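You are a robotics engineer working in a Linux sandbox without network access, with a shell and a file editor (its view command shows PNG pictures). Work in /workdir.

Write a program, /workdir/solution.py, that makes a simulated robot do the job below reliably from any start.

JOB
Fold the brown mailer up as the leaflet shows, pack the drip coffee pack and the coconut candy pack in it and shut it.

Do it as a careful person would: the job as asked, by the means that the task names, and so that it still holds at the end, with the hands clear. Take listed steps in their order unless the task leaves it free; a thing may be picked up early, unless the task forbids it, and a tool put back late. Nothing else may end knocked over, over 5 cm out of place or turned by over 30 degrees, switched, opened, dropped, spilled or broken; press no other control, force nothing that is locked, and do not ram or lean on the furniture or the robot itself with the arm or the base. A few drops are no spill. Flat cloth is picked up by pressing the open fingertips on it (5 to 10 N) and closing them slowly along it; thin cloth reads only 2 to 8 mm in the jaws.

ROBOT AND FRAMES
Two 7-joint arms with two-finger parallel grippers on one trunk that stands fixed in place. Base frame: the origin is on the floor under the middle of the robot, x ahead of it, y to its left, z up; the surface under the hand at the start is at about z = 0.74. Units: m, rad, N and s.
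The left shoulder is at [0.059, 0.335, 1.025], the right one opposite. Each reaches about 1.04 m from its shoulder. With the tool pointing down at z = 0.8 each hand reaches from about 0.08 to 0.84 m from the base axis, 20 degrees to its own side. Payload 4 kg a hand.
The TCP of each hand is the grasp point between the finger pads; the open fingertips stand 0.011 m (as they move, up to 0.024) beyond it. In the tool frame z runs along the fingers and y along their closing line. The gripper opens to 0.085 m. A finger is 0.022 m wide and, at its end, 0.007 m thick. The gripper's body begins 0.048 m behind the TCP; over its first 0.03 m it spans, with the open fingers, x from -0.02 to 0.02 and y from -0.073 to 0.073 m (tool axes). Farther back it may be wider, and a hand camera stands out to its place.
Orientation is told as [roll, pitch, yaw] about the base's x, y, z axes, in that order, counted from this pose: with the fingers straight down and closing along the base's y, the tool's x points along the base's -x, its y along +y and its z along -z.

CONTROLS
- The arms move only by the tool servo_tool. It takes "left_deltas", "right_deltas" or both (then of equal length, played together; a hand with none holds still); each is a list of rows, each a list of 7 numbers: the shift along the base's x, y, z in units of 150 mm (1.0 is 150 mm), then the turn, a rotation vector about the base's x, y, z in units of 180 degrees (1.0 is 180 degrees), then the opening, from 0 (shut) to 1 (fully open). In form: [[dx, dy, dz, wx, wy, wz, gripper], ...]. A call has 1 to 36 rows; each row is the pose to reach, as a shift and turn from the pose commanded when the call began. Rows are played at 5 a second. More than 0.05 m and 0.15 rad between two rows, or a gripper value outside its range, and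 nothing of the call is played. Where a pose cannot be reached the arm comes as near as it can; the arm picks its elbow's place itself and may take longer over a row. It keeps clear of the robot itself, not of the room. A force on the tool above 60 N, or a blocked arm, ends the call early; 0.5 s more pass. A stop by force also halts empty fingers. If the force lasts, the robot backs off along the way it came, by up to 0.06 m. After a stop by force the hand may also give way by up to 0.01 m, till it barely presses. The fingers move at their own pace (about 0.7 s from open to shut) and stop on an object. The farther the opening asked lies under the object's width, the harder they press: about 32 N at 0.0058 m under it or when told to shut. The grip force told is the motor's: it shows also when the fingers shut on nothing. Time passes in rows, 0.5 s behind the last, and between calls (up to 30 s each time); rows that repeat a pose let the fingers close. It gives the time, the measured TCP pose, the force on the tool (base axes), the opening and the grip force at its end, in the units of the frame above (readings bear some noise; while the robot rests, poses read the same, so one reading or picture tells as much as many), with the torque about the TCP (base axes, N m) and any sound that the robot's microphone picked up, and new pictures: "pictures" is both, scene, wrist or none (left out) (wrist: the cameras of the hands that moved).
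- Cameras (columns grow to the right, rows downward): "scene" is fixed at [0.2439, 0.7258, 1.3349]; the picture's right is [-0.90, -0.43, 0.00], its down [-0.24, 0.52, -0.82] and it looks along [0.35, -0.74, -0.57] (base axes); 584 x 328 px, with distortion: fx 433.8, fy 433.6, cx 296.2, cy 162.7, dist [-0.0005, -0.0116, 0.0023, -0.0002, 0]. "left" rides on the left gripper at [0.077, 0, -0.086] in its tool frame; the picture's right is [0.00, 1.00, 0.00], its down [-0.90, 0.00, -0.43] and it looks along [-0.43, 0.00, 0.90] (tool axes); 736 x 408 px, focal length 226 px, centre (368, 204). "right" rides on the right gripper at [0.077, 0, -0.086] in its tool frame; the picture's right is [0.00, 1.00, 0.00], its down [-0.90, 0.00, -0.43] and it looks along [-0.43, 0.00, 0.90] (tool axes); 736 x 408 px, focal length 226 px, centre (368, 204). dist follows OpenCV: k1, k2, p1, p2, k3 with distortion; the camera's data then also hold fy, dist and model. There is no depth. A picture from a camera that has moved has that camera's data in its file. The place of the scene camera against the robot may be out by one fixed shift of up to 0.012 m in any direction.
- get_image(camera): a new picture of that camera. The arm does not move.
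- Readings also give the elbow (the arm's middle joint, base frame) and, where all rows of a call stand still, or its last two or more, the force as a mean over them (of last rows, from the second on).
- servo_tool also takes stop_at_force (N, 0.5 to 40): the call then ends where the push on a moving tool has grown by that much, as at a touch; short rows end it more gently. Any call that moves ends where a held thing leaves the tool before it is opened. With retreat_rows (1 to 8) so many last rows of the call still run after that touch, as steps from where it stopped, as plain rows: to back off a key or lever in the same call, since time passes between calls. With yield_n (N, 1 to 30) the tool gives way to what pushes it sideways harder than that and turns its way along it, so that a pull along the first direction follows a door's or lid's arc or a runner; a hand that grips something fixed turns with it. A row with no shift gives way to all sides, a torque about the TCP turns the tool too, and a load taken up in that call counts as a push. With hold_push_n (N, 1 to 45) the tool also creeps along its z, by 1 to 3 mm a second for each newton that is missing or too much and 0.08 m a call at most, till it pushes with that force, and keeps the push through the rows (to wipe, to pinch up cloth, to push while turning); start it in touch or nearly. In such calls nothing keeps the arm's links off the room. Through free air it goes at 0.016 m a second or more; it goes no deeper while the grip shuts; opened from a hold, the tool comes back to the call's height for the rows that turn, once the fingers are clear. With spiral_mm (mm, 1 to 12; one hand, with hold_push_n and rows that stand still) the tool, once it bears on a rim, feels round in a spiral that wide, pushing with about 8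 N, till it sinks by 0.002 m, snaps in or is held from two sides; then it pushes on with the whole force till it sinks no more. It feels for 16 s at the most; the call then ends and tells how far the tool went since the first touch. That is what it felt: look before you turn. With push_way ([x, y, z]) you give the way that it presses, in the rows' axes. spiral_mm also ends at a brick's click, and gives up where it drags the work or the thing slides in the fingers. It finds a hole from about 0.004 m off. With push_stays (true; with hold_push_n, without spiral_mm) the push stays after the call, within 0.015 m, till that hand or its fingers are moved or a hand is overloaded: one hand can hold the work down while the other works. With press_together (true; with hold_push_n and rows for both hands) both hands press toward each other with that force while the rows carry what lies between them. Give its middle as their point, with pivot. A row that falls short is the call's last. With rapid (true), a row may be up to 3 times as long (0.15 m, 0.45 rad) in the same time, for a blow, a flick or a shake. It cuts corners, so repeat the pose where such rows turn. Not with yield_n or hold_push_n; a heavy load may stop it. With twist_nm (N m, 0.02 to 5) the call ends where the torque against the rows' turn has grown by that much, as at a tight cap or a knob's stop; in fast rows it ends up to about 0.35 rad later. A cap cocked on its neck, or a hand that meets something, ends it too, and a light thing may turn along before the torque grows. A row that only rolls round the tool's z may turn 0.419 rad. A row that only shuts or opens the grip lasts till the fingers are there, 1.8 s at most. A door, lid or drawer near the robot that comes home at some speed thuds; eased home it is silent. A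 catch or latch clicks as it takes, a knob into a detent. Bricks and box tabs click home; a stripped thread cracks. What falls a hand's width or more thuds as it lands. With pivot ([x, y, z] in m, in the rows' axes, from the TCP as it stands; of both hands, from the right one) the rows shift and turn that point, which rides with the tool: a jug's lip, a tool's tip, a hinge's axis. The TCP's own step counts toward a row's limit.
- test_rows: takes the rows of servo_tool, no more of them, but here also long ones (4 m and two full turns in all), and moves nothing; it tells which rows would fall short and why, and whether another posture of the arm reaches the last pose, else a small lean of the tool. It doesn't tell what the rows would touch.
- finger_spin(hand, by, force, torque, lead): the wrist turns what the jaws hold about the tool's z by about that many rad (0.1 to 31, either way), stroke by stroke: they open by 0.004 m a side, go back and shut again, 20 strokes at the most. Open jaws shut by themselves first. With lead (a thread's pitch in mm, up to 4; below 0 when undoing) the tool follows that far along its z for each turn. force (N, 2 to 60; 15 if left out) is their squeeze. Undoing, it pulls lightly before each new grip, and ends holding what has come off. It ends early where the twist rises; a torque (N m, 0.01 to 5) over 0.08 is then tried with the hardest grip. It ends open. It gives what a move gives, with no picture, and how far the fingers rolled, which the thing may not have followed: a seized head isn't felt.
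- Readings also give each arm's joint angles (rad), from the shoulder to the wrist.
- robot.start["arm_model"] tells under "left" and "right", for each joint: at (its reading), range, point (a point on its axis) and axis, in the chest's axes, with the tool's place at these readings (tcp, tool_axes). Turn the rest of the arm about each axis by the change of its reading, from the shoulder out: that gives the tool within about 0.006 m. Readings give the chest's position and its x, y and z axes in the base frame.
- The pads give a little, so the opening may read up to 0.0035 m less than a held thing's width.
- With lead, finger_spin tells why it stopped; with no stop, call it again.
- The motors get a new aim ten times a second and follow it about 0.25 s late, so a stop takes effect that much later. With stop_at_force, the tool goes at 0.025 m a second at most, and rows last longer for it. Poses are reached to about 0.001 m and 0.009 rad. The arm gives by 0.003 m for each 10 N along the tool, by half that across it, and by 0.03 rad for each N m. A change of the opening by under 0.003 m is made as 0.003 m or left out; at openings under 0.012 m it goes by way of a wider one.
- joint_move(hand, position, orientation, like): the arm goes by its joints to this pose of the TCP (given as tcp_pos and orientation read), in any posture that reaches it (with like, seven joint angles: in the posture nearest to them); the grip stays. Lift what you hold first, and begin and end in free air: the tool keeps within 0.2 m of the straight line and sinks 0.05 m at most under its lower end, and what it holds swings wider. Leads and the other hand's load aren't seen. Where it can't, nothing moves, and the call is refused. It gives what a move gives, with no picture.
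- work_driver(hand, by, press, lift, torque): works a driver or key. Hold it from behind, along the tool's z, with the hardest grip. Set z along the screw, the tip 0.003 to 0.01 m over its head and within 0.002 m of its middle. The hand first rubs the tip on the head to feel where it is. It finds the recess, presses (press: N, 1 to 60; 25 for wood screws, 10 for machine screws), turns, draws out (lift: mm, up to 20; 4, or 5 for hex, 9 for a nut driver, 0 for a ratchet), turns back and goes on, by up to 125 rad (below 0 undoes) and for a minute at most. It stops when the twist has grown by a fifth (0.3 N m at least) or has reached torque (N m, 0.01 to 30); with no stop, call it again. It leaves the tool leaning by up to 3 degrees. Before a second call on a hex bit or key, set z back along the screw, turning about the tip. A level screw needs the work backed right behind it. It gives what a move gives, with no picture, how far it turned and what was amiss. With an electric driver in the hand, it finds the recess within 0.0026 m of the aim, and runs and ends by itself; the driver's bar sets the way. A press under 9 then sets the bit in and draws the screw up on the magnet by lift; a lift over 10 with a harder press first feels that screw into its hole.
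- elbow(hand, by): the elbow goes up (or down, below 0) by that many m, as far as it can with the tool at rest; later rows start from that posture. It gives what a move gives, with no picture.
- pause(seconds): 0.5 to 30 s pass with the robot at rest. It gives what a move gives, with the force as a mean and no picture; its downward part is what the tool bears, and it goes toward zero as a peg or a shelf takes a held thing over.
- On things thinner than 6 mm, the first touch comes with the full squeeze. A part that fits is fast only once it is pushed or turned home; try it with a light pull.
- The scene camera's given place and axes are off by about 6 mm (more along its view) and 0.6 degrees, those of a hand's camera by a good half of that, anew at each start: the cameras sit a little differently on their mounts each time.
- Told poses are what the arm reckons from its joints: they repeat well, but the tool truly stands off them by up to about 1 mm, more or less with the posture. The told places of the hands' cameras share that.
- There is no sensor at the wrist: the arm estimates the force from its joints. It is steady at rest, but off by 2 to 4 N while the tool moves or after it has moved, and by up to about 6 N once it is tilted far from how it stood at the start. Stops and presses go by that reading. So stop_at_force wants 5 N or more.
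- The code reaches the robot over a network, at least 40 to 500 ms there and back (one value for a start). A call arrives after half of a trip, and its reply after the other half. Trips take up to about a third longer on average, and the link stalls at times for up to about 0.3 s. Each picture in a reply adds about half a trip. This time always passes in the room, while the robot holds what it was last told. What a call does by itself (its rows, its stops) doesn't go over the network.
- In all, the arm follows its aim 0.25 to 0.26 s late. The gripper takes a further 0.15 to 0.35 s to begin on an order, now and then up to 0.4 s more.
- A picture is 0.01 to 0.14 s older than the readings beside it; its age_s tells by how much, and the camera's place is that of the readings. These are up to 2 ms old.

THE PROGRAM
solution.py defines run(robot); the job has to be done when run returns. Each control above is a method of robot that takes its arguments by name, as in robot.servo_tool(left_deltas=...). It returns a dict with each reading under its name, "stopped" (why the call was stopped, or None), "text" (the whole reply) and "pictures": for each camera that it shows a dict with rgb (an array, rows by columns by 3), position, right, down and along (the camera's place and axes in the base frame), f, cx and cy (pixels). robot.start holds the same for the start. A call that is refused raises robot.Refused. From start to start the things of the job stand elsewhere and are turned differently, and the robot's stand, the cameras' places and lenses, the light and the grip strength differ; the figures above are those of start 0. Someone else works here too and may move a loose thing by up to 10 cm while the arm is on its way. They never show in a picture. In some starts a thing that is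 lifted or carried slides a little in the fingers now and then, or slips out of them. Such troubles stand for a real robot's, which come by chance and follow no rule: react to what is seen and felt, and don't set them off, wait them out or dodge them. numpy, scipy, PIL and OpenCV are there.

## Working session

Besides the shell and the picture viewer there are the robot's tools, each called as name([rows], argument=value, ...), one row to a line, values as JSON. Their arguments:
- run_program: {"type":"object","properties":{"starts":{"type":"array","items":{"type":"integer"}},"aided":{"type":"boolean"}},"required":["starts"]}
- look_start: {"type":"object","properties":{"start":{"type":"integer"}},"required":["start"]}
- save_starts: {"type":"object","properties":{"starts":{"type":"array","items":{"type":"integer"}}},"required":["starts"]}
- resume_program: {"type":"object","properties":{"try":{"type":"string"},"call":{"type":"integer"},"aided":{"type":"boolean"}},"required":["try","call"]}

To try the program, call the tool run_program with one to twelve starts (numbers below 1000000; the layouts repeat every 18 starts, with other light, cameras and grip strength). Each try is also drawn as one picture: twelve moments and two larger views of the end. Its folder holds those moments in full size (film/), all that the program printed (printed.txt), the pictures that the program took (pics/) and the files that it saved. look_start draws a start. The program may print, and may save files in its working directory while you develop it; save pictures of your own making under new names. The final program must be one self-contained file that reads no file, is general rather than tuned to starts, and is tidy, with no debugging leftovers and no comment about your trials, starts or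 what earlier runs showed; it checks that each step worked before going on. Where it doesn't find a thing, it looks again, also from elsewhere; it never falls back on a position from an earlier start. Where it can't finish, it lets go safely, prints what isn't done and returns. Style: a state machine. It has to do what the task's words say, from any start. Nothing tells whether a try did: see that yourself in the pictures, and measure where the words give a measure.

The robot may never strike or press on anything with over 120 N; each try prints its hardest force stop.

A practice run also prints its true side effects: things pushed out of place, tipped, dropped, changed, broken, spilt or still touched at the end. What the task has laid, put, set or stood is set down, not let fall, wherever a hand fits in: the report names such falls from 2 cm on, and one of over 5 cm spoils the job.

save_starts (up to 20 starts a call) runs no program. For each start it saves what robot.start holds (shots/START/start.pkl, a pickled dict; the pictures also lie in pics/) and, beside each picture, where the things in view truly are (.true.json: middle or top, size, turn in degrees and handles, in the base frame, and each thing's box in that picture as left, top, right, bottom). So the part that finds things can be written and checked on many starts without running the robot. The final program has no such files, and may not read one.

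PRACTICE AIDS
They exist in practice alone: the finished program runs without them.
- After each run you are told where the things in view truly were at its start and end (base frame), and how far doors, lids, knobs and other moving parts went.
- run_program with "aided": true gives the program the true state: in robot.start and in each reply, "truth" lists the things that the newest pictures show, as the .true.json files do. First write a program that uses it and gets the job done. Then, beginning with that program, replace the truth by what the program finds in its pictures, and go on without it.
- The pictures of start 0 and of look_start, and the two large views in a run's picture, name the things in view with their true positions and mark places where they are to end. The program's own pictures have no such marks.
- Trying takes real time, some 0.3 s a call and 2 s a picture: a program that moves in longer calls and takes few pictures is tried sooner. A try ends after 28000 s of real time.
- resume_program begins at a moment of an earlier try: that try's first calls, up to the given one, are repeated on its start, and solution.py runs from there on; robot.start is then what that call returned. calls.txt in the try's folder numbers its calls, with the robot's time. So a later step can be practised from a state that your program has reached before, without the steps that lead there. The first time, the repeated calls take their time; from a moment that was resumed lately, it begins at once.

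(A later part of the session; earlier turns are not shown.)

```bash
cd /workdir && cat src/c_shut.py src/dev.py t1.py dry.py
```

```text
class Lid:
    """The lid, raised by angle from lying open: 90 is upright and 180 is shut."""

    def __init__(self, box, angle):
        self.box, self.angle = box, angle
        self.hinge = box.at(0.062, 0, 0.0645)
        self.along = box.u * cos(angle) + UP * sin(angle)
        self.inward = -box.u * sin(angle) + UP * cos(angle)

    def at(self, along, v, inward=0.0):
        return self.hinge + along * self.along + v * self.box.v + inward * self.inward


def axes_from(camera, fingers):
    """Tool axes with the fingers pointing one way and the camera standing out another."""
    x = unit(camera - fingers * (camera @ fingers))
    return np.column_stack([x, np.cross(fingers, x), fingers])


def side_of(hand, box):
    """The side of the mailer that lies toward this hand."""
    return 1 if box.v[1] * hand.side > 0 else -1


def hold_front(arms, hand, box, v):
    """Take the front wall between the fingers and pin the mailer down by it."""
    out = side_of(hand, box) * box.v
    axes = facing(out, 20 * out)
    grip = Pose(box.at(-0.0625, v, 0.036), axes, 0.028)
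    arms.go(hand, grip.moved(-0.13 * axes[:, 2] - 0.04 * box.u + 0.06 * out), grip.moved(-0.06 * axes[:, 2]), grip, step=0.025)
    arms.go(hand, *[grip.opened(0)] * 5, loaded=True)
    inward = unit(vec(0.06, 0.335 * hand.side, 0) - grip.nose * vec(1, 1, 0))
    arms.play({hand: [grip.opened(0).moved(0.0007 * inward)] * 4}, hold_push_n=14, push_way=[0, 0, -1], push_stays=True)


def leave_front(arms, hand, box):
    pose = hand.pose.moved(0.004 * UP)
    arms.go(hand, pose, pose, *[pose.opened(0.028)] * 4, pose.opened(0.028).moved(-0.06 * pose.axes[:, 2]),
            Pose(box.at(-0.1, 0.24 * side_of(hand, box), 0.19), pose.axes, 0.028))


def pack_in(arms, hand, pack, size, box, base):
    def nearest(way):
        return min((facing(way), facing(-way)), key=lambda axes: abs(hand.yaw_of(axes) - 180 * hand.side))
    wide = size[1] + 0.026
    grip = Pose(pack.at(0, 0, 0.005), nearest(pack.u), wide)
    arms.go(hand, grip.moved(0.13 * UP), grip.moved(0.04 * UP), grip, step=0.03); peek(arms, 'at pack')
    grip = grip.opened(size[1] - 0.005)
    arms.go(hand, *[grip] * 6, loaded=True); print(hand.measured.opening, arms.reply[hand.name + '_grasp_force'])
    hand.carries = True
    side = side_of(hand, box)
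    axes = facing(side * box.v)
    arms.go(hand, grip.moved(0.12 * UP), Pose(box.at(-0.08, 0.15 * side, 0.125), axes, grip.opening), step=0.03)
    put = Pose(box.at(0, 0, base + 0.005), axes, grip.opening)
    arms.go(hand, Pose(box.at(-0.02, 0, 0.11), axes, grip.opening), put.moved(UP * (0.08 - base)), put.moved(0.012 * UP), step=0.015); peek(arms, 'over')
    print(arms.feel(hand, -UP, 0.016), hand.measured.nose - put.nose); peek(arms, 'put')
    hand.carries = False
    free = hand.pose.opened(size[1] + 0.006)
    arms.go(hand, *[free] * 4, free.moved(0.06 * UP), step=0.012)
    arms.go(hand, Pose(box.at(-0.03, 0, 0.14), axes, free.opening), aside(box, side, axes, free.opening)); peek(arms, 'packed', ('scene', hand.name))


def fold_tuck(arms, hand, lid):
    box = lid.box
    side = side_of(hand, box)
    out = side * box.v

    def grip(angle, opening):
        radial = lid.along * cos(angle) + lid.inward * sin(angle)
        return Pose(lid.at(0.1195, 0.066 * side) + 0.038 * radial, axes_from(radial, -out * cos(15) - radial * sin(15)), opening)

    hold_front(arms, arms.other(hand), box, 0.035 * side)
    arms.go(hand, grip(0, 0.04).moved(0.14 * out + 0.03 * UP), grip(0, 0.04).moved(0.04 * out), grip(0, 0.04)); peek(arms, 'at tuck')
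    arms.go(hand, *[grip(0, 0)] * 4, *[grip(a, 0) for a in range(10, 61, 10)], loaded=True); peek(arms, '60')
    arms.go(hand, *[grip(a, 0) for a in range(70, 121, 10)], loaded=True); peek(arms, '120')
    arms.go(hand, *[grip(a, 0) for a in range(110, 69, -10)], *[grip(70, 0.025)] * 4, grip(70, 0.025).moved(0.05 * out), grip(70, 0.025).moved(0.12 * out)); peek(arms, 'tuck')


def fold_wing(arms, hand, lid):
    box = lid.box
    side = side_of(hand, box)
    out = side * box.v
    axes = axes_from(lid.along, -out * cos(27) - lid.along * sin(27))
    front = 1 if axes[:, 1] @ lid.inward > 0 else -1

    def sweep(angle):
        normal = lid.inward * cos(angle) - out * sin(angle)
        point = lid.at(0.05, 0.087 * side) + 0.04 * (out * cos(angle) + lid.inward * sin(angle)) - normal * CARD / 2
        return touching(point, normal, axes, np.interp(angle, (100, 150), (0.055, 0.035)), (front,))

    first = sweep(0).moved(-0.015 * lid.inward)
    arms.go(hand, first.moved(0.12 * out + 0.1 * UP), first.moved(0.06 * out), first); peek(arms, 'at wing')
    arms.go(hand, *map(sweep, range(0, 51, 10)), step=0.008, loaded=True); peek(arms, '50')
    arms.go(hand, *map(sweep, range(60, 101, 10)), step=0.008, loaded=True); peek(arms, '100')
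    arms.go(hand, *map(sweep, range(110, 151, 10)), step=0.008, loaded=True); peek(arms, '150')
    pinch = lambda opening: Pose(lid.at(0.05, 0.047 * side, max(opening / 2 - 0.005, 0.0015)), axes, opening)
    arms.go(hand, *[pinch(o) for o in (0.02, 0.02, 0.012, 0.012, 0, 0, 0, 0)], loaded=True); peek(arms, 'pinched')
    arms.stay(5)
    arms.go(hand, *[pinch(o) for o in (0.012, 0.02, 0.03, 0.04, 0.05, 0.06, 0.07, 0.07)], pinch(0.07).moved(0.08 * out), step=0.012)
    arms.go(hand, pinch(0.07).moved(0.18 * out + 0.1 * UP)); peek(arms, 'wing')


def hold_side(arms, hand, box):
    """Pin the mailer down by the top of a side wall, leaning out of the lid's way."""
    side = side_of(hand, box)
    out = side * box.v
    axes = facing(-out, 68 * out)
    hold = touching(box.at(-0.025, 0.0965 * side, 0.074), -UP, axes, 0.035)
    arms.go(hand, Pose(box.at(-0.04, 0.22 * side, 0.17), axes, 0.035), hold.moved(0.03 * UP + 0.02 * out), hold)
    press_down(arms, hand, 25)


def shut_lid(arms, hand, lid):
    """One finger drives the lid while the other keeps the tuck bent in until it is behind the front wall."""
    box = lid.box
    side = side_of(hand, box)
    out = side * box.v
    holder = arms.other(hand)

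    def tilted(angle):
        return facing(out, 8 * out + np.interp(angle, (80, 140, 160, 172), (14, -12, -12, 0)) * box.u)

    def straddle(angle, bend, radius):
        axes = tilted(angle)
        rear = 1 if axes[:, 1] @ box.u > 0 else -1
        top, tuck = Lid(box, angle), Lid(box, angle + bend)
        corner = top.at(0.1195, 0)
        opening = 0.05
        for _ in range(8):
            pose = touching(corner + radius * tuck.along - CARD / 2 * tuck.inward, tuck.inward, axes, opening, (-rear,))
            gap = ((corner - pose.nose - tip_corners(opening, (rear,)) @ axes.T) @ top.inward).min() - CARD / 2
            opening = min(opening - gap + np.interp(angle, (80, 110), (0.004, -0.002)), STROKE)
        return pose

    hold_side(arms, holder, box)
    first = straddle(lid.angle, 60, 0.048)
    arms.go(hand, first.moved(0.16 * out + 0.04 * UP), first.moved(0.02 * UP), step=0.025); peek(arms, 'at lid')
    arms.go(hand, *[straddle(lid.angle, b, np.interp(b, (60, 90, 108), (0.048, 0.04, 0.04))) for b in range(60, 109, 8)], step=0.004, loaded=True); peek(arms, 'bent')

    def drive(poses):
        sag = hand.pose.nose - hand.measured.nose
        arms.go(hand, *[pose.moved(sag) for pose in poses], step=0.003, loaded=True)

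    guide = lambda angle: straddle(angle, np.interp(angle, (90, 110, 135, 146, 160, 166), (108, 102, 102, 115, 115, 108)),
                                   np.interp(angle, (150, 160, 166), (0.04, 0.032, 0.022)))
    for angles in ((85, 90, 100, 110), (120, 127, 134), (138, 142, 146), (149, 152), (155, 158), (160, 163, 166)):
        drive(map(guide, angles)); peek(arms, str(angles[-1])); print(hand.pose.opening, hand.measured.opening, hand.pose.nose - hand.measured.nose)
    last = guide(166)
    rear = 1 if last.axes[:, 1] @ box.u > 0 else -1
    radius = ((last.nose + tip_corners(last.opening, (rear,))[:2] @ last.axes.T - lid.hinge) @ Lid(box, 166).along).mean(); print('radius', radius)

    def push(angle):
        top = Lid(box, angle)
        return touching(top.at(radius, 0), top.inward, tilted(angle), last.opening + np.interp(angle, (166, 176), (0, 0.012)), (rear,))

    for angles in ((168, 170, 172), (174, 176, 178)):
        drive(map(push, angles)); peek(arms, str(angles[-1])); print(hand.pose.opening, hand.measured.nose[2] - .74)
    arms.go(holder, holder.pose.moved(0.012 * UP), holder.pose.moved(0.03 * UP - 0.04 * out), aside(box, -side, holder.pose.axes)); peek(arms, 'unheld')
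    arms.feel(hand, -UP, 0.012, force=8); peek(arms, 'pressed'); print(hand.measured.nose[2] - .74)
    arms.stay(30)
    arms.go(hand, hand.pose.moved(0.05 * UP), step=0.005)
    arms.go(hand, aside(box, side, hand.pose.axes)); peek(arms, 'shut', ('scene', 'left', 'right'))
    arms.stay(30); peek(arms, 'later')


SH = {'left inner wall':'Li','left wall top':'Lt','left outer wall':'Lo','right inner wall':'Ri','right wall top':'Rt','right outer wall':'Ro','left front ear':'Lfe','left back ear':'Lbe','right front ear':'Rfe','right back ear':'Rbe','front wall':'F','back wall':'B','lid':'lid','left lid wing':'Lw','right lid wing':'Rw','tuck flap':'T'}
TRUTH = {}; LAST = {}
np.set_printoptions(precision=4, suppress=True)
def DBG(arms, tag, *a):
    print(f"  [{tag}]", *a, 'L', arms.left.force, 'R', arms.right.force)
def peek(arms, tag, cams=('scene',), quiet=False):
    t = {}
    for c in cams:
        r = arms.robot.get_image(camera=c); HEARD(arms, r); t.update({x['name']: x for x in r.get('truth') or []})
    TRUTH.update(t)
    s = ' '.join(f"{v}={t['brown mailer '+k]['now']:.0f}" for k, v in SH.items() if 'brown mailer ' + k in t and abs(t['brown mailer '+k]['now'] - LAST.get(k, 0)) >= 1)
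    LAST.update({k: t['brown mailer '+k]['now'] for k in SH if 'brown mailer ' + k in t and abs(t['brown mailer '+k]['now'] - LAST.get(k, 0)) >= 1})
    m = t.get('brown mailer')
    if not quiet: print(f"[{tag}] t={arms.reply['time']:.0f} L{arms.left.force.round().astype(int)} R{arms.right.force.round().astype(int)}", f"{m['centre'][0]},{m['centre'][1]},{m['yaw']:.0f}" if m else '', s)
def true_frame(arms):
    if not TRUTH: TRUTH.update({x['name']: x for x in arms.robot.start['truth']})
    m = TRUTH['brown mailer']
    return Frame(m['centre'][0], m['centre'][1], 0.74, m['yaw'] + 90)
DRY = False
KNOWN = set()
def HEARD(arms, r=None):
    r = r or arms.reply
    new = [k for k in r if k not in KNOWN]
    new = [k for k in new if not any(w in k for w in ('mean force', 'joints allow', 'stopped in row', 'still pressing', 'heard'))]
    if KNOWN and new: print('  NEW', [(k, str(r[k])[:80]) for k in new if k not in ('truth', 'pictures')])
    KNOWN.update(r); KNOWN.update(arms.robot.start)
    if r.get('stopped') and 'as was asked' not in r['stopped'] and 'left the tool' not in r['stopped']: print('  STOP', r['stopped'][:90])
    for k, v in r.items():
        if 'sound' in k or 'heard' in k or 'micro' in k: print('  SOUND', k, v)
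def true_pack(name):
    m = TRUTH[name]
    return Frame(m['centre'][0], m['centre'][1], 0.74, m['yaw']), m['size']
def true_lid(box):
    return Lid(box, 77 if DRY else TRUTH['brown mailer back wall']['now'] + TRUTH['brown mailer lid']['now'])
def run(robot):
    arms = Arms(robot); peek(arms, 'start', ('scene', 'left', 'right')); box = true_frame(arms)
    if DRY: arms.go_both({h: [aside(box, side_of(h, box), facing(-box.u))] for h in (arms.left, arms.right)}); peek(arms, 'aside')
    shut_lid(arms, arms.right, true_lid(box))
"""Kinematic stand-in for the robot: reach, joint limits, hand-hand distance. usage: dry.py start [x y heading]"""
import sys, pickle, json, runpy, numpy as np
from scipy.spatial.transform import Rotation as Rot
from scipy.spatial import cKDTree
from kin import Arm
TD = np.diag([-1., 1, -1])
def boxpts(x0, x1, y0, y1, z0, z1, d=0.012):
    g = [np.linspace(a, b, max(2, int((b - a) / d) + 1)) for a, b in ((x0, x1), (y0, y1), (z0, z1))]
    return np.array(np.meshgrid(*g)).reshape(3, -1).T
def cyl(r, z0, z1):
    a = np.linspace(0, 2 * np.pi, 16, endpoint=False)
    return np.array([[r * np.cos(t), r * np.sin(t), z] for t in a for z in np.arange(z0, z1, .015)])
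BODY = np.vstack([cyl(.0375, -.18, -.097), cyl(.047, -.31, -.18), boxpts(-.055, -.032, -.025, .025, -.125, -.082), boxpts(.062, .098, -.018, .018, -.116, -.08), boxpts(.035, .078, -.045, .045, -.18, -.125)])
def fingers(o):
    tip = np.sqrt(.0575 ** 2 - (o / 2 - .0056) ** 2) - .033; out = []
    for z in np.linspace(-.075, tip, 12):
        y = np.interp(z, [-.075, -.068, tip - .05, tip - .006, tip - .005, tip], [.06, .062 + o * .13, o / 2 * .8 + .03, o / 2 + .013, o / 2 + .007, o / 2 + .007])
        x = np.interp(z, [-.075, tip - .06, tip - .03, tip], [.02, .02, .014, .011])
        out += [[sx * x, sy * yy, z] for sx in (-1, 1) for sy in (-1, 1) for yy in (y, max(o / 2, y - .02))]
    return np.array(out)
class Robot:
    class Refused(Exception): pass
    def __init__(s, n, verbose=True):
        s.start = pickle.load(open(f'/workdir/shots/{n}/start.pkl', 'rb')); s.verbose = verbose
        s.arm = {h: Arm(s.start['arm_model'][h], np.array(s.start['chest position'])) for h in ('left', 'right')}
        s.q = {h: np.array(s.start[f'{h}_joint angles']) for h in s.arm}; s.o = {h: .085 for h in s.arm}
        s.cmd = {h: s.arm[h].fk(s.q[h])[:2] for h in s.arm}; s.t = 0; s.reset()
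        s.start = {**s.start, **s.reading()}
    def reset(s): s.stat = dict(err=0, margin=9, which='', gap=9, low=9, stand=9, j6=9)
    def report(s, tag):
        t = s.stat
        if s.verbose: print(f"{tag:14s} t={s.t:5.0f} err={t['err']*1000:.0f} margin={t['margin']:.2f}{t['which']} j6={t['j6']:.2f} gap={t['gap']*1000:.0f} low={t['low']*1000:.0f} stand={t['stand']*1000:.0f}")
        s.reset(); return t
    def reading(s):
        r = dict(time=round(s.t, 1), stopped=None, text='', pictures={})
        for h in s.arm:
            p, R = s.cmd[h]
            r.update({f'{h}_tcp_pos': p, f'{h}_orientation': Rot.from_matrix(R @ TD).as_euler('xyz'), f'{h}_opening': s.o[h], f'{h}_wrist_force': np.zeros(3), f'{h}_joint angles': s.q[h], f'{h}_grasp_force': 0})
        return r
    def check(s):
        pts = {}; t = s.stat; caps = {}
        for h in s.arm:
            p, R, P, A = s.arm[h].fk(s.q[h]); body = BODY @ R.T + p
            pts[h] = np.vstack([body, fingers(s.o[h]) @ R.T + p])
            caps[h] = np.vstack([np.linspace(P[1], P[3], 8), np.linspace(P[3], P[5], 10)])
            t['low'] = min(t['low'], body[:, 2].min() - .74)
            c = np.vstack([caps[h][6:], p - R[:, 2] * .25]); d = np.hypot(np.maximum(c[:, 0] - .17, 0), np.maximum(c[:, 2] - .9, 0)) - .05
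            t['stand'] = min(t['stand'], d.min())
            m = np.minimum(s.q[h] - s.arm[h].lim[:, 0], s.arm[h].lim[:, 1] - s.q[h])
            if m.min() < t['margin']: t['margin'] = m.min(); t['which'] = f'({h[0]}{m.argmin()+1})'
            t['j6'] = min(t['j6'], abs(s.q[h][5]))
        L, Rr = cKDTree(pts['left']), cKDTree(pts['right'])
        g = min(L.query(pts['right'])[0].min(), L.query(caps['right'])[0].min() - .05, Rr.query(caps['left'])[0].min() - .05, cKDTree(caps['left']).query(caps['right'])[0].min() - .1)
        t['gap'] = min(t['gap'], g)
    def servo_tool(s, left_deltas=None, right_deltas=None, stop_at_force=None, **kw):
        D = {h: np.array(d) for h, d in (('left', left_deltas), ('right', right_deltas)) if d is not None}
        base = dict(s.cmd); n = len(next(iter(D.values()))); assert n <= 36
        for h, d in D.items():
            full = np.vstack([np.zeros(7), d])
            assert np.linalg.norm(np.diff(full[:, :3], axis=0), axis=1).max() * .15 <= .05, 'long row'
            r = Rot.from_rotvec(full[:, 3:6] * np.pi); assert (r[1:] * r[:-1].inv()).magnitude().max() <= .15, 'wide turn'
        for i in range((n + 1) // 2 if stop_at_force else n):
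            for h, d in D.items():
                s.cmd[h] = (base[h][0] + d[i, :3] * .15, Rot.from_rotvec(d[i, 3:6] * np.pi).as_matrix() @ base[h][1]); s.o[h] = d[i, 6] * .085
                s.q[h], e = s.arm[h].ik(s.q[h], *s.cmd[h]); s.stat['err'] = max(s.stat['err'], e)
            s.check(); s.t += .2
        s.t += .8; r = s.reading()
        if stop_at_force: r['stopped'] = 'as was asked'
        return r
    def pause(s, seconds): s.t += seconds; return s.reading()
    def get_image(s, camera): return s.reading()
if __name__ == '__main__':
    g = runpy.run_path('solution.py'); G = g['run'].__globals__
    robot = Robot(int(sys.argv[1]))
    x, y, hd = map(float, sys.argv[2:5])
    G['TRUTH']['brown mailer'] = dict(centre=[x, y, .741], yaw=hd - 90)
    G['peek'] = lambda arms, tag, *a, **k: robot.report(tag); G['DBG'] = lambda *a: None; G['DRY'] = True
    g['run'](robot)
```

```bash
cd /workdir && cat ortho.py mont.py kin.py; ls shots/0 shots/0/pics; python3 -c "
import json
t=json.load(open('shots/0/pics/000_scene.true.json'))
for x in (t if isinstance(t,list) else t.get('things',t)): print(x)
"; ls runs/021_start14 runs/021_start14/pics | head -30
```

```text
import cv2,numpy as np,pickle
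def project(p,P):
    d=P-np.asarray(p['position'])
    x=d@np.asarray(p['right']);y=d@np.asarray(p['down']);z=d@np.asarray(p['along'])
    z=np.where(z<1e-3,1e-3,z)
    x=x/z;y=y/z
    if 'dist' in p:
        k1,k2,p1,p2,k3=p['dist'];r=x*x+y*y;r=np.minimum(r,2)
        s=1+k1*r+k2*r*r+k3*r**3
        x,y=x*s+2*p1*x*y+p2*(r+2*x*x),y*s+p1*(r+2*y*y)+2*p2*x*y
    return np.stack([p['f']*x+p['cx'],p.get('fy',p['f'])*y+p['cy']],-1)
def ortho(p,x0=0.2,x1=1.15,y0=-0.65,y1=0.65,res=0.002,z=0.743):
    xs=np.arange(x1,x0,-res);ys=np.arange(y1,y0,-res)
    X,Y=np.meshgrid(xs,ys,indexing='ij')
    uv=project(p,np.stack([X,Y,np.full_like(X,z)],-1)).astype(np.float32)
    return cv2.remap(p['rgb'],uv[...,0]-.5,uv[...,1]-.5,cv2.INTER_CUBIC)
if __name__=='__main__':
    ims=[]
    for i in range(18):
        s=pickle.load(open(f'shots/{i}/start.pkl','rb'))
        ims.append(np.hstack([ortho(s['pictures'][c],res=0.004) for c in ['left','right']]))
    cv2.imwrite('v/orth.png',np.vstack([np.hstack(ims[r*3:r*3+3]) for r in range(6)])[...,::-1])
import sys,cv2,numpy as np
def mont(files,cols,scale=1,out='v/m.png',crop=None):
    ims=[cv2.imread(f) for f in files]
    if crop: ims=[i[crop[1]:crop[3],crop[0]:crop[2]] for i in ims]
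    h,w=ims[0].shape[:2]; w=int(w*scale);h=int(h*scale)
    ims=[cv2.resize(i,(w,h),interpolation=cv2.INTER_CUBIC if scale>1 else cv2.INTER_AREA) for i in ims]
    for i,f in zip(ims,files): cv2.putText(i,f.split('/')[-1][:-4],(3,12),0,0.45,(0,255,255),1)
    while len(ims)%cols: ims.append(np.zeros_like(ims[0]))
    cv2.imwrite(out,np.vstack([np.hstack(ims[r:r+cols]) for r in range(0,len(ims),cols)]))
if __name__=='__main__':
    mont(sys.argv[3:],int(sys.argv[1]),float(sys.argv[2]))
import numpy as np
from scipy.spatial.transform import Rotation as Rot
def skew(a): return np.array([[0,-a[2],a[1]],[a[2],0,-a[0]],[-a[1],a[0],0]])
def logR(R):
    v=np.array([R[2,1]-R[1,2],R[0,2]-R[2,0],R[1,0]-R[0,1]])/2; s=np.linalg.norm(v); c=(np.trace(R)-1)/2
    if c<-0.9: return Rot.from_matrix(R).as_rotvec()
    return v if s<1e-9 else v*np.arctan2(s,c)/s
class Arm:
    def __init__(s,m,chest):
        s.at=np.array(m['at']);s.lim=np.array(m['range']);s.pt=np.array(m['point'])+chest
        s.ax=np.array(m['axis']);s.ax/=np.linalg.norm(s.ax,axis=1)[:,None]
        s.K=[skew(a) for a in s.ax];s.K2=[k@k for k in s.K]
        s.tcp=np.array(m['tcp'])+chest;s.R=Rot.from_matrix(np.array(m['tool_axes']).T).as_matrix()
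    def fk(s,q):
        R=np.eye(3);t=np.zeros(3);P=np.zeros((7,3));A=np.zeros((7,3))
        for i in range(7):
            P[i]=R@s.pt[i]+t;A[i]=R@s.ax[i];d=q[i]-s.at[i]
            R=R@(np.eye(3)+np.sin(d)*s.K[i]+(1-np.cos(d))*s.K2[i]);t=P[i]-R@s.pt[i]
        return R@s.tcp+t,R@s.R,P,A
    def ik(s,q,p,R,it=30,w=0.3):
        q=np.array(q,float)
        for _ in range(it):
            p0,Q,P,A=s.fk(q);e=np.r_[p-p0,w*logR(R@Q.T)]
            if np.linalg.norm(e)<2e-4:break
            J=np.vstack([np.cross(A,p0-P).T,w*A.T])
            for _ in range(3):
                dq=J.T@np.linalg.solve(J@J.T+1e-4*np.eye(6),e)
                hit=((q+dq<s.lim[:,0])|(q+dq>s.lim[:,1]))&((q<=s.lim[:,0]+1e-6)|(q>=s.lim[:,1]-1e-6))
                if not hit.any():break
                J[:,hit]=0
            q=np.clip(q+dq*min(1,0.3/max(abs(dq).max(),1e-9)),s.lim[:,0],s.lim[:,1])
        return q,np.linalg.norm(e)
shots/0:
pics
start.pkl

shots/0/pics:
000_left.json
000_left.png
000_left.true.json
000_right.json
000_right.png
000_right.true.json
000_scene.json
000_scene.png
000_scene.true.json
{'name': 'brown mailer', 'centre': [0.491, 0.015, 0.741], 'size': [0.196, 0.123, 0.003], 'yaw': -90.0, 'tilt': 0, 'foot_top_z': [0.74, 0.743], 'box': [287, 160, 375, 228]}
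{'name': 'drip coffee pack', 'centre': [0.686, 0.346, 0.749], 'size': [0.115, 0.052, 0.019], 'yaw': -47.0, 'tilt': 0, 'foot_top_z': [0.74, 0.759], 'box': [142, 235, 178, 297]}
{'name': 'brown mailer inside', 'top': [0.495, 0.015, 0.743], 'size': [0.152, 0.096], 'yaw': -90.0}
{'name': 'coconut candy pack', 'centre': [0.645, -0.21, 0.749], 'size': [0.1, 0.05, 0.018], 'yaw': 109.0, 'tilt': 0, 'foot_top_z': [0.74, 0.758], 'box': [299, 114, 321, 139]}
{'name': 'brown mailer left inner wall', 'centre': [0.49, 0.214, 0.741], 'handles': [[0.49, 0.237, 0.741]], 'moves': 'turns', 'axis': [1.0, 0.0, 0.0], 'pivot': [0.49, 0.183, 0.741], 'now': 0.0, 'shut_open': [90.0, 0.0], 'box': [258, 232, 330, 275]}
{'name': 'brown mailer left wall top', 'centre': [0.49, 0.18, 0.741], 'moves': 'turns', 'axis': [1.0, 0.0, 0.0], 'pivot': [0.49, 0.176, 0.741], 'now': 0.0, 'shut_open': [90.0, 0.0], 'box': [273, 230, 331, 252]}
{'name': 'brown mailer left outer wall', 'centre': [0.491, 0.145, 0.741], 'moves': 'turns', 'axis': [1.0, 0.0, 0.0], 'pivot': [0.491, 0.113, 0.741], 'now': 0.0, 'shut_open': [90.0, 0.0], 'box': [272, 210, 345, 250]}
{'name': 'brown mailer left front ear', 'centre': [0.399, 0.137, 0.741], 'handles': [[0.403, 0.159, 0.741]], 'moves': 'turns', 'axis': [1.0, 0.0, 0.0], 'pivot': [0.397, 0.11, 0.741], 'now': -0.0, 'shut_open': [90.0, 0.0], 'box': [337, 227, 376, 255]}
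{'name': 'brown mailer left back ear', 'centre': [0.582, 0.137, 0.741], 'handles': [[0.578, 0.159, 0.741]], 'moves': 'turns', 'axis': [1.0, 0.0, 0.0], 'pivot': [0.584, 0.11, 0.741], 'now': 0.0, 'shut_open': [90.0, 0.0], 'box': [255, 200, 287, 226]}
{'name': 'brown mailer right front ear', 'centre': [0.399, -0.108, 0.741], 'handles': [[0.403, -0.13, 0.741]], 'moves': 'turns', 'axis': [-1.0, 0.0, 0.0], 'pivot': [0.397, -0.08, 0.741], 'now': -0.0, 'shut_open': [90.0, 0.0], 'box': [376, 162, 403, 182]}
{'name': 'brown mailer right wall top', 'centre': [0.491, -0.15, 0.741], 'moves': 'turns', 'axis': [-1.0, 0.0, 0.0], 'pivot': [0.491, -0.146, 0.741], 'now': 0.0, 'shut_open': [90.0, 0.0], 'box': [335, 146, 381, 159]}
{'name': 'brown mailer right outer wall', 'centre': [0.491, -0.115, 0.741], 'moves': 'turns', 'axis': [-1.0, 0.0, 0.0], 'pivot': [0.491, -0.083, 0.741], 'now': 0.0, 'shut_open': [90.0, 0.0], 'box': [324, 147, 383, 173]}
{'name': 'brown mailer right inner wall', 'centre': [0.491, -0.184, 0.741], 'handles': [[0.491, -0.208, 0.741]], 'moves': 'turns', 'axis': [-1.0, 0.0, 0.0], 'pivot': [0.491, -0.153, 0.741], 'now': 0.0, 'shut_open': [90.0, 0.0], 'box': [336, 136, 387, 159]}
{'name': 'brown mailer right back ear', 'centre': [0.583, -0.107, 0.741], 'handles': [[0.579, -0.129, 0.741]], 'moves': 'turns', 'axis': [-1.0, 0.0, 0.0], 'pivot': [0.585, -0.08, 0.741], 'now': 0.0, 'shut_open': [90.0, 0.0], 'box': [300, 145, 331, 161]}
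{'name': 'brown mailer front wall', 'centre': [0.398, 0.015, 0.741], 'moves': 'turns', 'axis': [0.0, 1.0, 0.0], 'pivot': [0.429, 0.015, 0.741], 'now': 0.0, 'shut_open': [90.0, 0.0], 'box': [345, 174, 401, 237]}
{'name': 'brown mailer left lid wing', 'centre': [0.676, 0.126, 0.741], 'handles': [[0.689, 0.148, 0.741]], 'moves': 'turns', 'axis': [1.0, 0.0, 0.0], 'pivot': [0.673, 0.102, 0.741], 'now': 0.0, 'shut_open': [90.0, 0.0], 'box': [211, 184, 262, 207]}
runs/021_start14:
calls.txt
film
film.png
pics
printed.txt
solution.py

runs/021_start14/pics:
000_left.json
000_left.png
000_right.json
000_right.png
000_scene.json
000_scene.png
015_scene.json
015_scene.png
017_scene.json
017_scene.png
023_scene.json
023_scene.png
028_scene.json
028_scene.png
030_scene.json
030_scene.png
039_scene.json
039_scene.png
042_scene.json
042_scene.png
054_scene.json
```

View /workdir/start0/pics/000_scene.png

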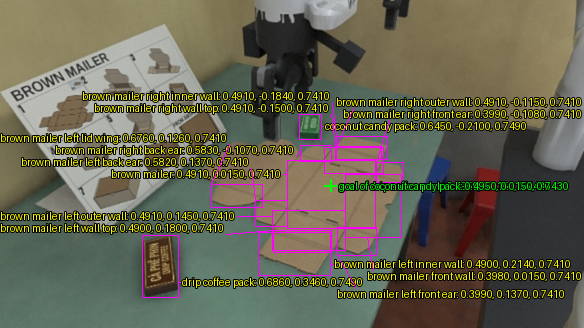

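View /workdir/shots/0/pics/000_left.png

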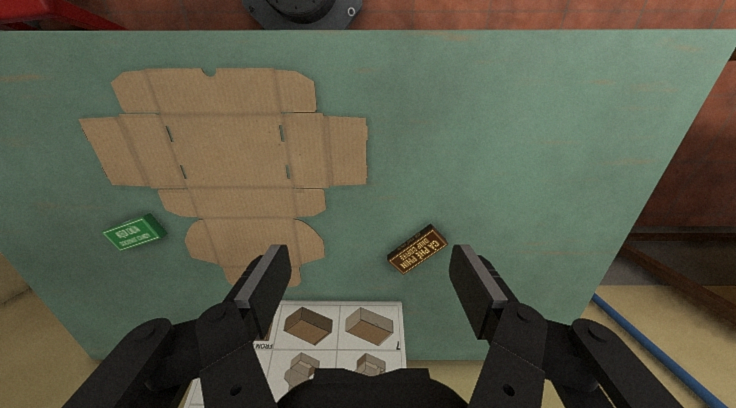

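```bash
cd /workdir && python3 ortho.py && python3 -c "
import pickle,json,numpy as np
for i in range(18):
    s=pickle.load(open(f'shots/{i}/start.pkl','rb'))
    t={}
    for c in ('scene','left','right'):
        for x in json.load(open(f'shots/{i}/pics/000_{c}.true.json')): t[x['name']]=x
    m=t['brown mailer']; c=t.get('drip coffee pack'); k=t.get('coconut candy pack')
    others=[n for n in t if 'mailer' not in n and 'pack' not in n]
    print(i, m['centre'][:2], (m['yaw']+270)%360-180, c and (c['centre'][:2],c['yaw']), k and (k['centre'][:2],k['yaw']), np.round(s['left_tcp_pos'],2), np.round(s['right_tcp_pos'],2), np.round(s['pictures']['scene']['position'],2), others)
"
```

```text
Traceback (most recent call last):
  File "<string>", line 7, in <module>
    for x in json.load(open(f'shots/{i}/pics/000_{c}.true.json')): t[x['name']]=x
                                                                     ~^^^^^^^^
TypeError: string indices must be integers, not 'str'
```

View /workdir/v/orth.png

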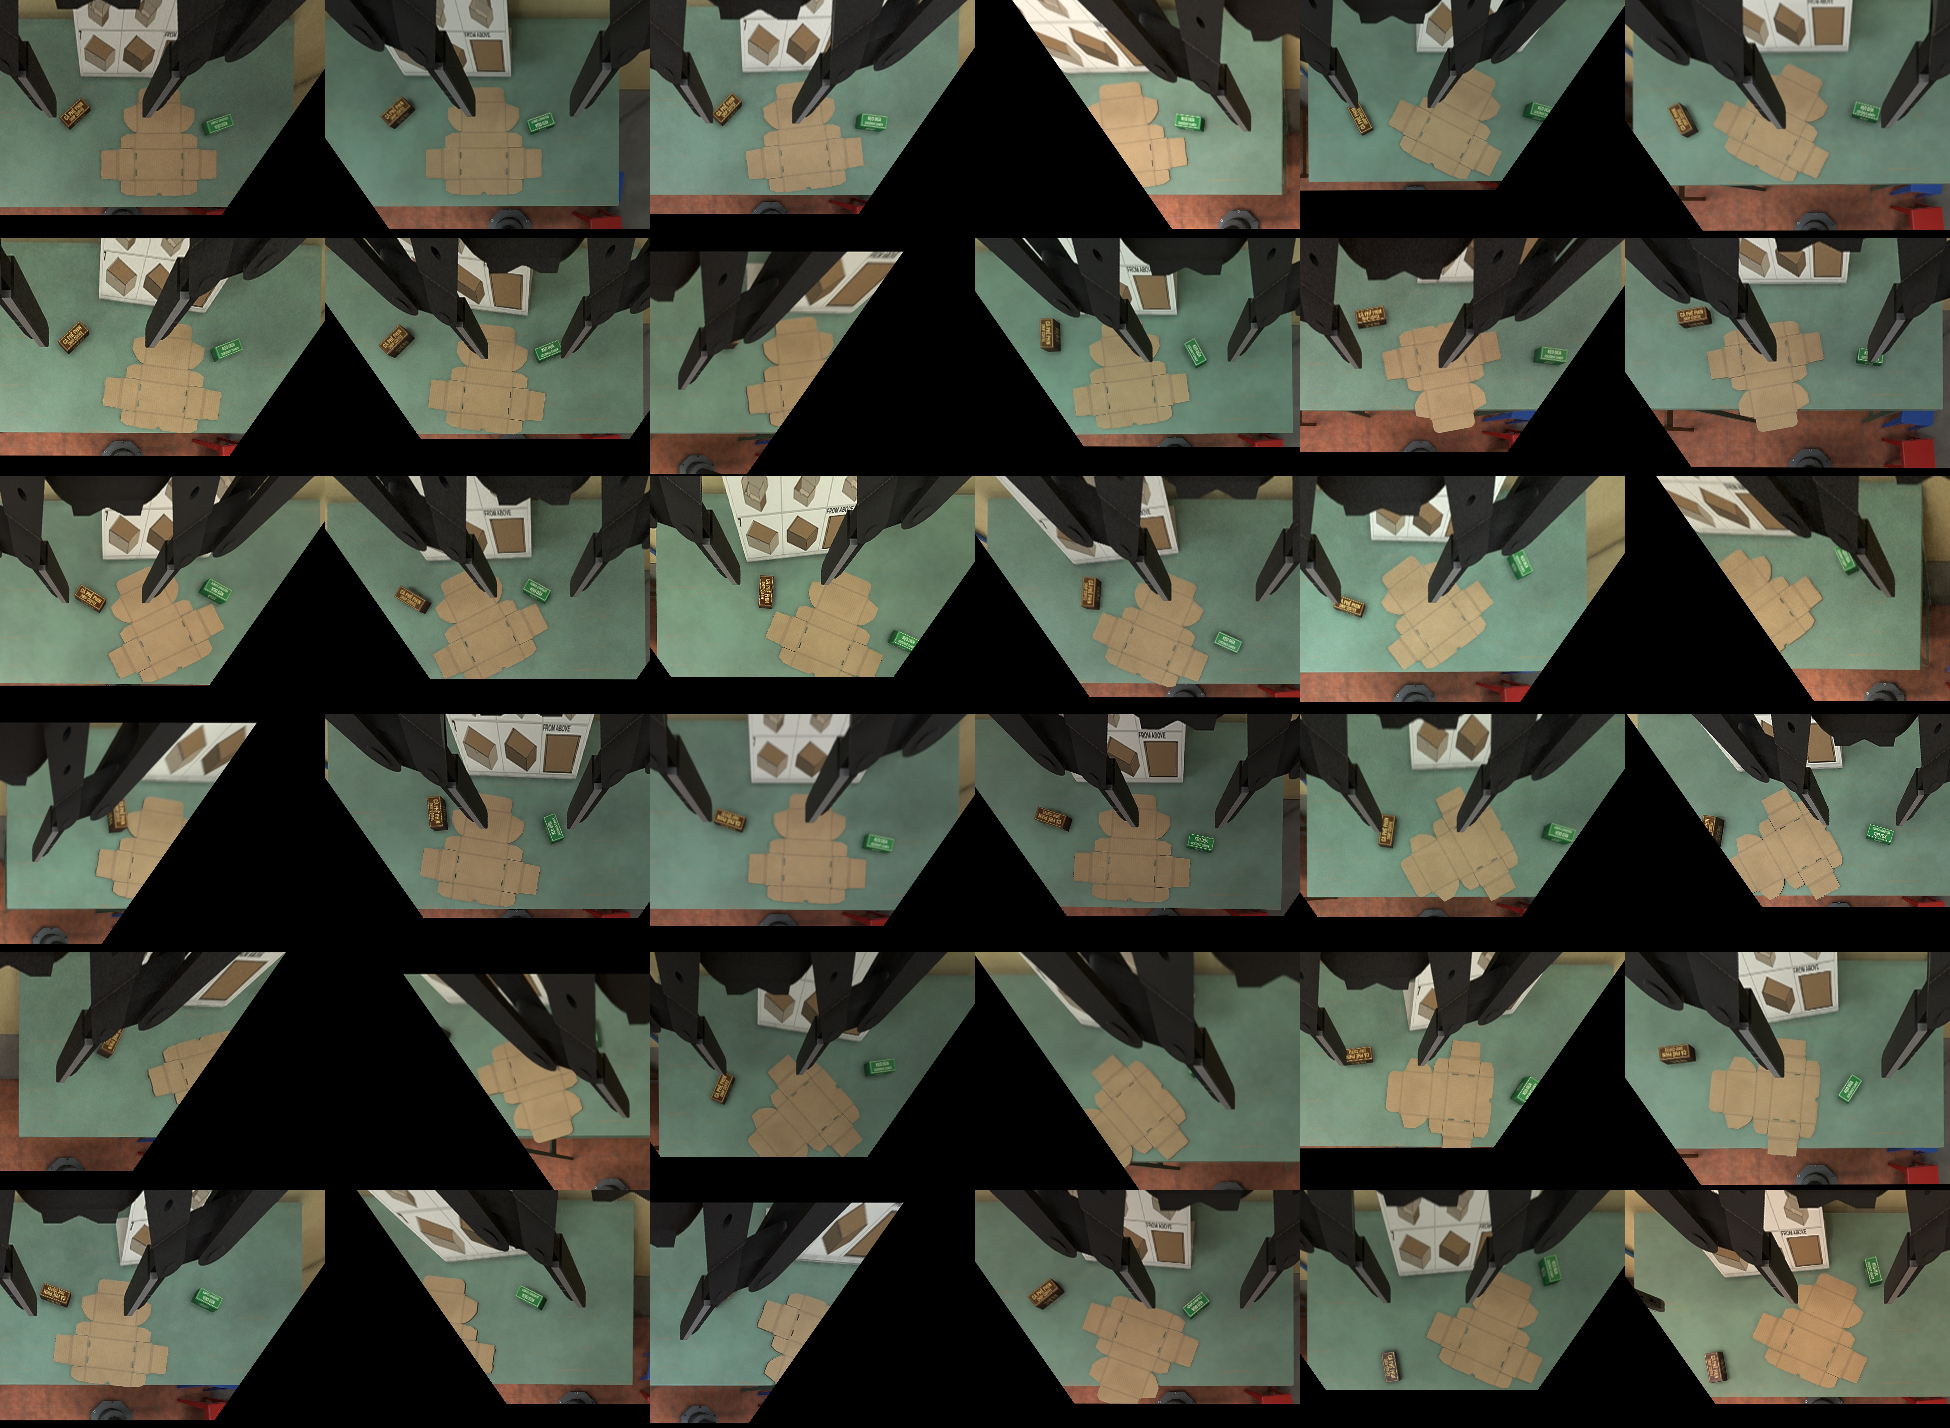

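```bash
cd /workdir && cat > truth.py <<'E'
import json
def truth(i):
    t={}
    for c in ('scene','left','right'):
        j=json.load(open(f'/workdir/shots/{i}/pics/000_{c}.true.json'))
        for x in (j if isinstance(j,list) else j['things']): t[x['name']]=x
    return t
E
python3 -c "
import pickle,json,numpy as np
from truth import truth
for i in range(18):
    s=pickle.load(open(f'shots/{i}/start.pkl','rb')); t=truth(i)
    m=t['brown mailer']; out=[]
    for n,sy in (('drip coffee pack',.335),('coconut candy pack',-.335)):
        p=t.get(n)
        if p: d=np.array(p['centre'][:2])-[.059,sy]; out.append(f\"{p['centre'][:2]} yaw {p['yaw']:.0f} r={np.hypot(*d):.3f} rel={(p['yaw']-np.degrees(np.arctan2(d[1],d[0]))+90)%180-90:.0f}\")
    others=[n for n in t if 'mailer' not in n and 'pack' not in n]
    print(i, m['centre'][:2], (m['yaw']+270)%360-180, out, np.round(s['left_tcp_pos'],2), np.round(s['right_tcp_pos'],2), np.round(s['pictures']['scene']['position'],2), others)
"; ls runs/029_start14/pics runs/033_start14/pics runs/035_start14/pics | grep -E "left|right" | grep png | tr '\n' ' '
```

```text
0 [0.491, 0.015] 0.0 ['[0.686, 0.346] yaw -47 r=0.627 rel=-48', '[0.645, -0.21] yaw 109 r=0.599 rel=-83'] [0.48 0.25 1.04] [ 0.44 -0.14  1.08] [0.24 0.73 1.33] []
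1 [0.516, 0.038] 7.0 ['[0.702, 0.345] yaw -43 r=0.643 rel=-44', '[0.653, -0.215] yaw -97 r=0.606 rel=72'] [0.48 0.26 1.01] [ 0.43 -0.63  1.04] [ 0.13 -0.81  1.45] []
2 [0.596, 0.067] -27.0 ['[0.669, 0.404] yaw 27 r=0.614 rel=21', '[0.694, -0.306] yaw -105 r=0.636 rel=72'] [0.56 0.28 0.98] [ 0.43 -0.17  1.06] [ 0.38 -0.68  1.34] []
3 [0.506, 0.004] -7.0 ['[0.737, 0.351] yaw -45 r=0.678 rel=-46', '[0.695, -0.24] yaw -68 r=0.643 rel=-76'] [0.48 0.25 1.07] [ 0.52 -0.15  0.99] [0.26 1.   1.6 ] []
4 [0.529, 0.026] 7.0 ['[0.764, 0.338] yaw -179 r=0.705 rel=1', '[0.688, -0.233] yaw -152 r=0.637 rel=19'] [0.38 0.68 0.98] [ 0.5  -0.22  1.  ] [ 0.27 -0.9   1.58] []
5 [0.684, 0.091] -170.0 ['[0.831, 0.37] yaw -80 r=0.773 rel=-83', '[0.674, -0.327] yaw -98 r=0.615 rel=81'] [0.48 0.26 1.  ] [ 0.44 -0.14  1.08] [ 0.4  -0.78  1.81] []
6 [0.493, -0.008] 26.0 ['[0.657, 0.293] yaw -121 r=0.599 rel=63', '[0.687, -0.194] yaw 61 r=0.644 rel=48'] [0.49 0.24 0.99] [ 0.51 -0.18  0.98] [ 0.11 -0.84  1.56] []
7 [0.466, -0.046] -22.0 ['[0.674, 0.182] yaw 176 r=0.634 rel=10', '[0.483, -0.356] yaw -114 r=0.425 rel=69'] [0.53 0.12 1.01] [ 0.46 -0.29  1.04] [ 0.33 -0.77  1.42] []
8 [0.559, 0.081] 37.0 ['[0.633, 0.449] yaw -108 r=0.585 rel=61', '[0.8, -0.238] yaw -154 r=0.747 rel=19'] [0.45 0.3  1.08] [ 0.45 -0.6   1.05] [ 0.02 -0.71  1.97] []
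9 [0.52, 0.023] -9.0 ['[0.738, 0.18] yaw -175 r=0.696 rel=18', '[0.682, -0.262] yaw 21 r=0.627 rel=14'] [0.41 0.65 0.98] [ 0.52 -0.17  1.  ] [-0.7  -1.07  2.29] []
10 [0.522, 0.025] -2.0 ['[0.713, 0.328] yaw 73 r=0.654 rel=74', '[0.628, -0.245] yaw -101 r=0.576 rel=70'] [0.5  0.21 1.05] [ 0.52 -0.15  1.  ] [0.44 0.51 1.58] []
11 [0.631, -0.049] 119.0 ['[0.672, 0.296] yaw -8 r=0.614 rel=-4', '[0.665, -0.368] yaw 74 r=0.607 rel=77'] [0.51 0.17 0.98] [ 0.55 -0.3   0.97] [0.2  0.53 1.36] []
12 [0.697, -0.18] -164.0 ['[0.795, 0.213] yaw 154 r=0.746 rel=-17', '[0.817, -0.419] yaw -170 r=0.763 rel=16'] [0.46 0.58 1.02] [ 0.33 -0.72  0.99] [0.35 0.59 1.82] []
13 [0.533, -0.015] 131.0 ['[0.603, 0.353] yaw -23 r=0.544 rel=-25', '[0.682, -0.268] yaw -83 r=0.627 rel=-89'] [0.51 0.2  0.98] [ 0.32 -0.57  1.06] [0.24 1.27 1.96] []
14 [0.57, 0.0] 85.0 ['[0.733, 0.417] yaw 97 r=0.679 rel=-90', '[0.597, -0.249] yaw -33 r=0.545 rel=-42'] [0.54 0.31 1.  ] [ 0.42 -0.18  1.08] [ 0.54 -0.63  1.45] []
15 [0.493, 0.207] -6.0 ['[0.727, 0.431] yaw 71 r=0.675 rel=63', '[0.709, -0.177] yaw 64 r=0.669 rel=50'] [0.43 0.33 1.08] [ 0.48 -0.54  1.03] [ 0.48 -0.68  1.65] []
16 [0.575, -0.009] 160.0 ['[0.733, 0.358] yaw -51 r=0.674 rel=-53', '[0.686, -0.232] yaw 130 r=0.635 rel=-59'] [0.39 0.67 0.98] [ 0.49 -0.24  1.05] [0.29 0.67 1.71] []
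17 [0.519, -0.091] -24.0 ['[0.442, 0.278] yaw -170 r=0.387 rel=18', '[0.82, -0.344] yaw -166 r=0.761 rel=15'] [0.53 0.12 0.99] [ 0.49 -0.23  1.06] [ 0.27 -1.07  1.65] []
262_left.png 264_left.png 265_right.png 277_right.png 332_left.png 333_right.png 280_right.png 282_left.png 283_right.png 330_left.png 331_right.png 360_left.png 361_right.png 337_right.png 339_left.png 340_right.png 372_left.png 373_right.png 
```

```bash
cd /workdir && python3 mont.py 2 1 runs/029_start14/pics/264_left.png runs/029_start14/pics/265_right.png runs/033_start14/pics/330_left.png runs/033_start14/pics/331_right.png runs/035_start14/pics/372_left.png runs/035_start14/pics/373_right.png 2>&1 | tail -1; ls runs/029_start14/pics runs/033_start14/pics runs/035_start14/pics | grep -E "left|right|:" | grep -v json | tr '\n' ' '
```

```text
runs/029_start14/pics: 262_left.png 264_left.png 265_right.png 277_right.png 332_left.png 333_right.png runs/033_start14/pics: 280_right.png 282_left.png 283_right.png 330_left.png 331_right.png 360_left.png 361_right.png runs/035_start14/pics: 337_right.png 339_left.png 340_right.png 372_left.png 373_right.png 
```

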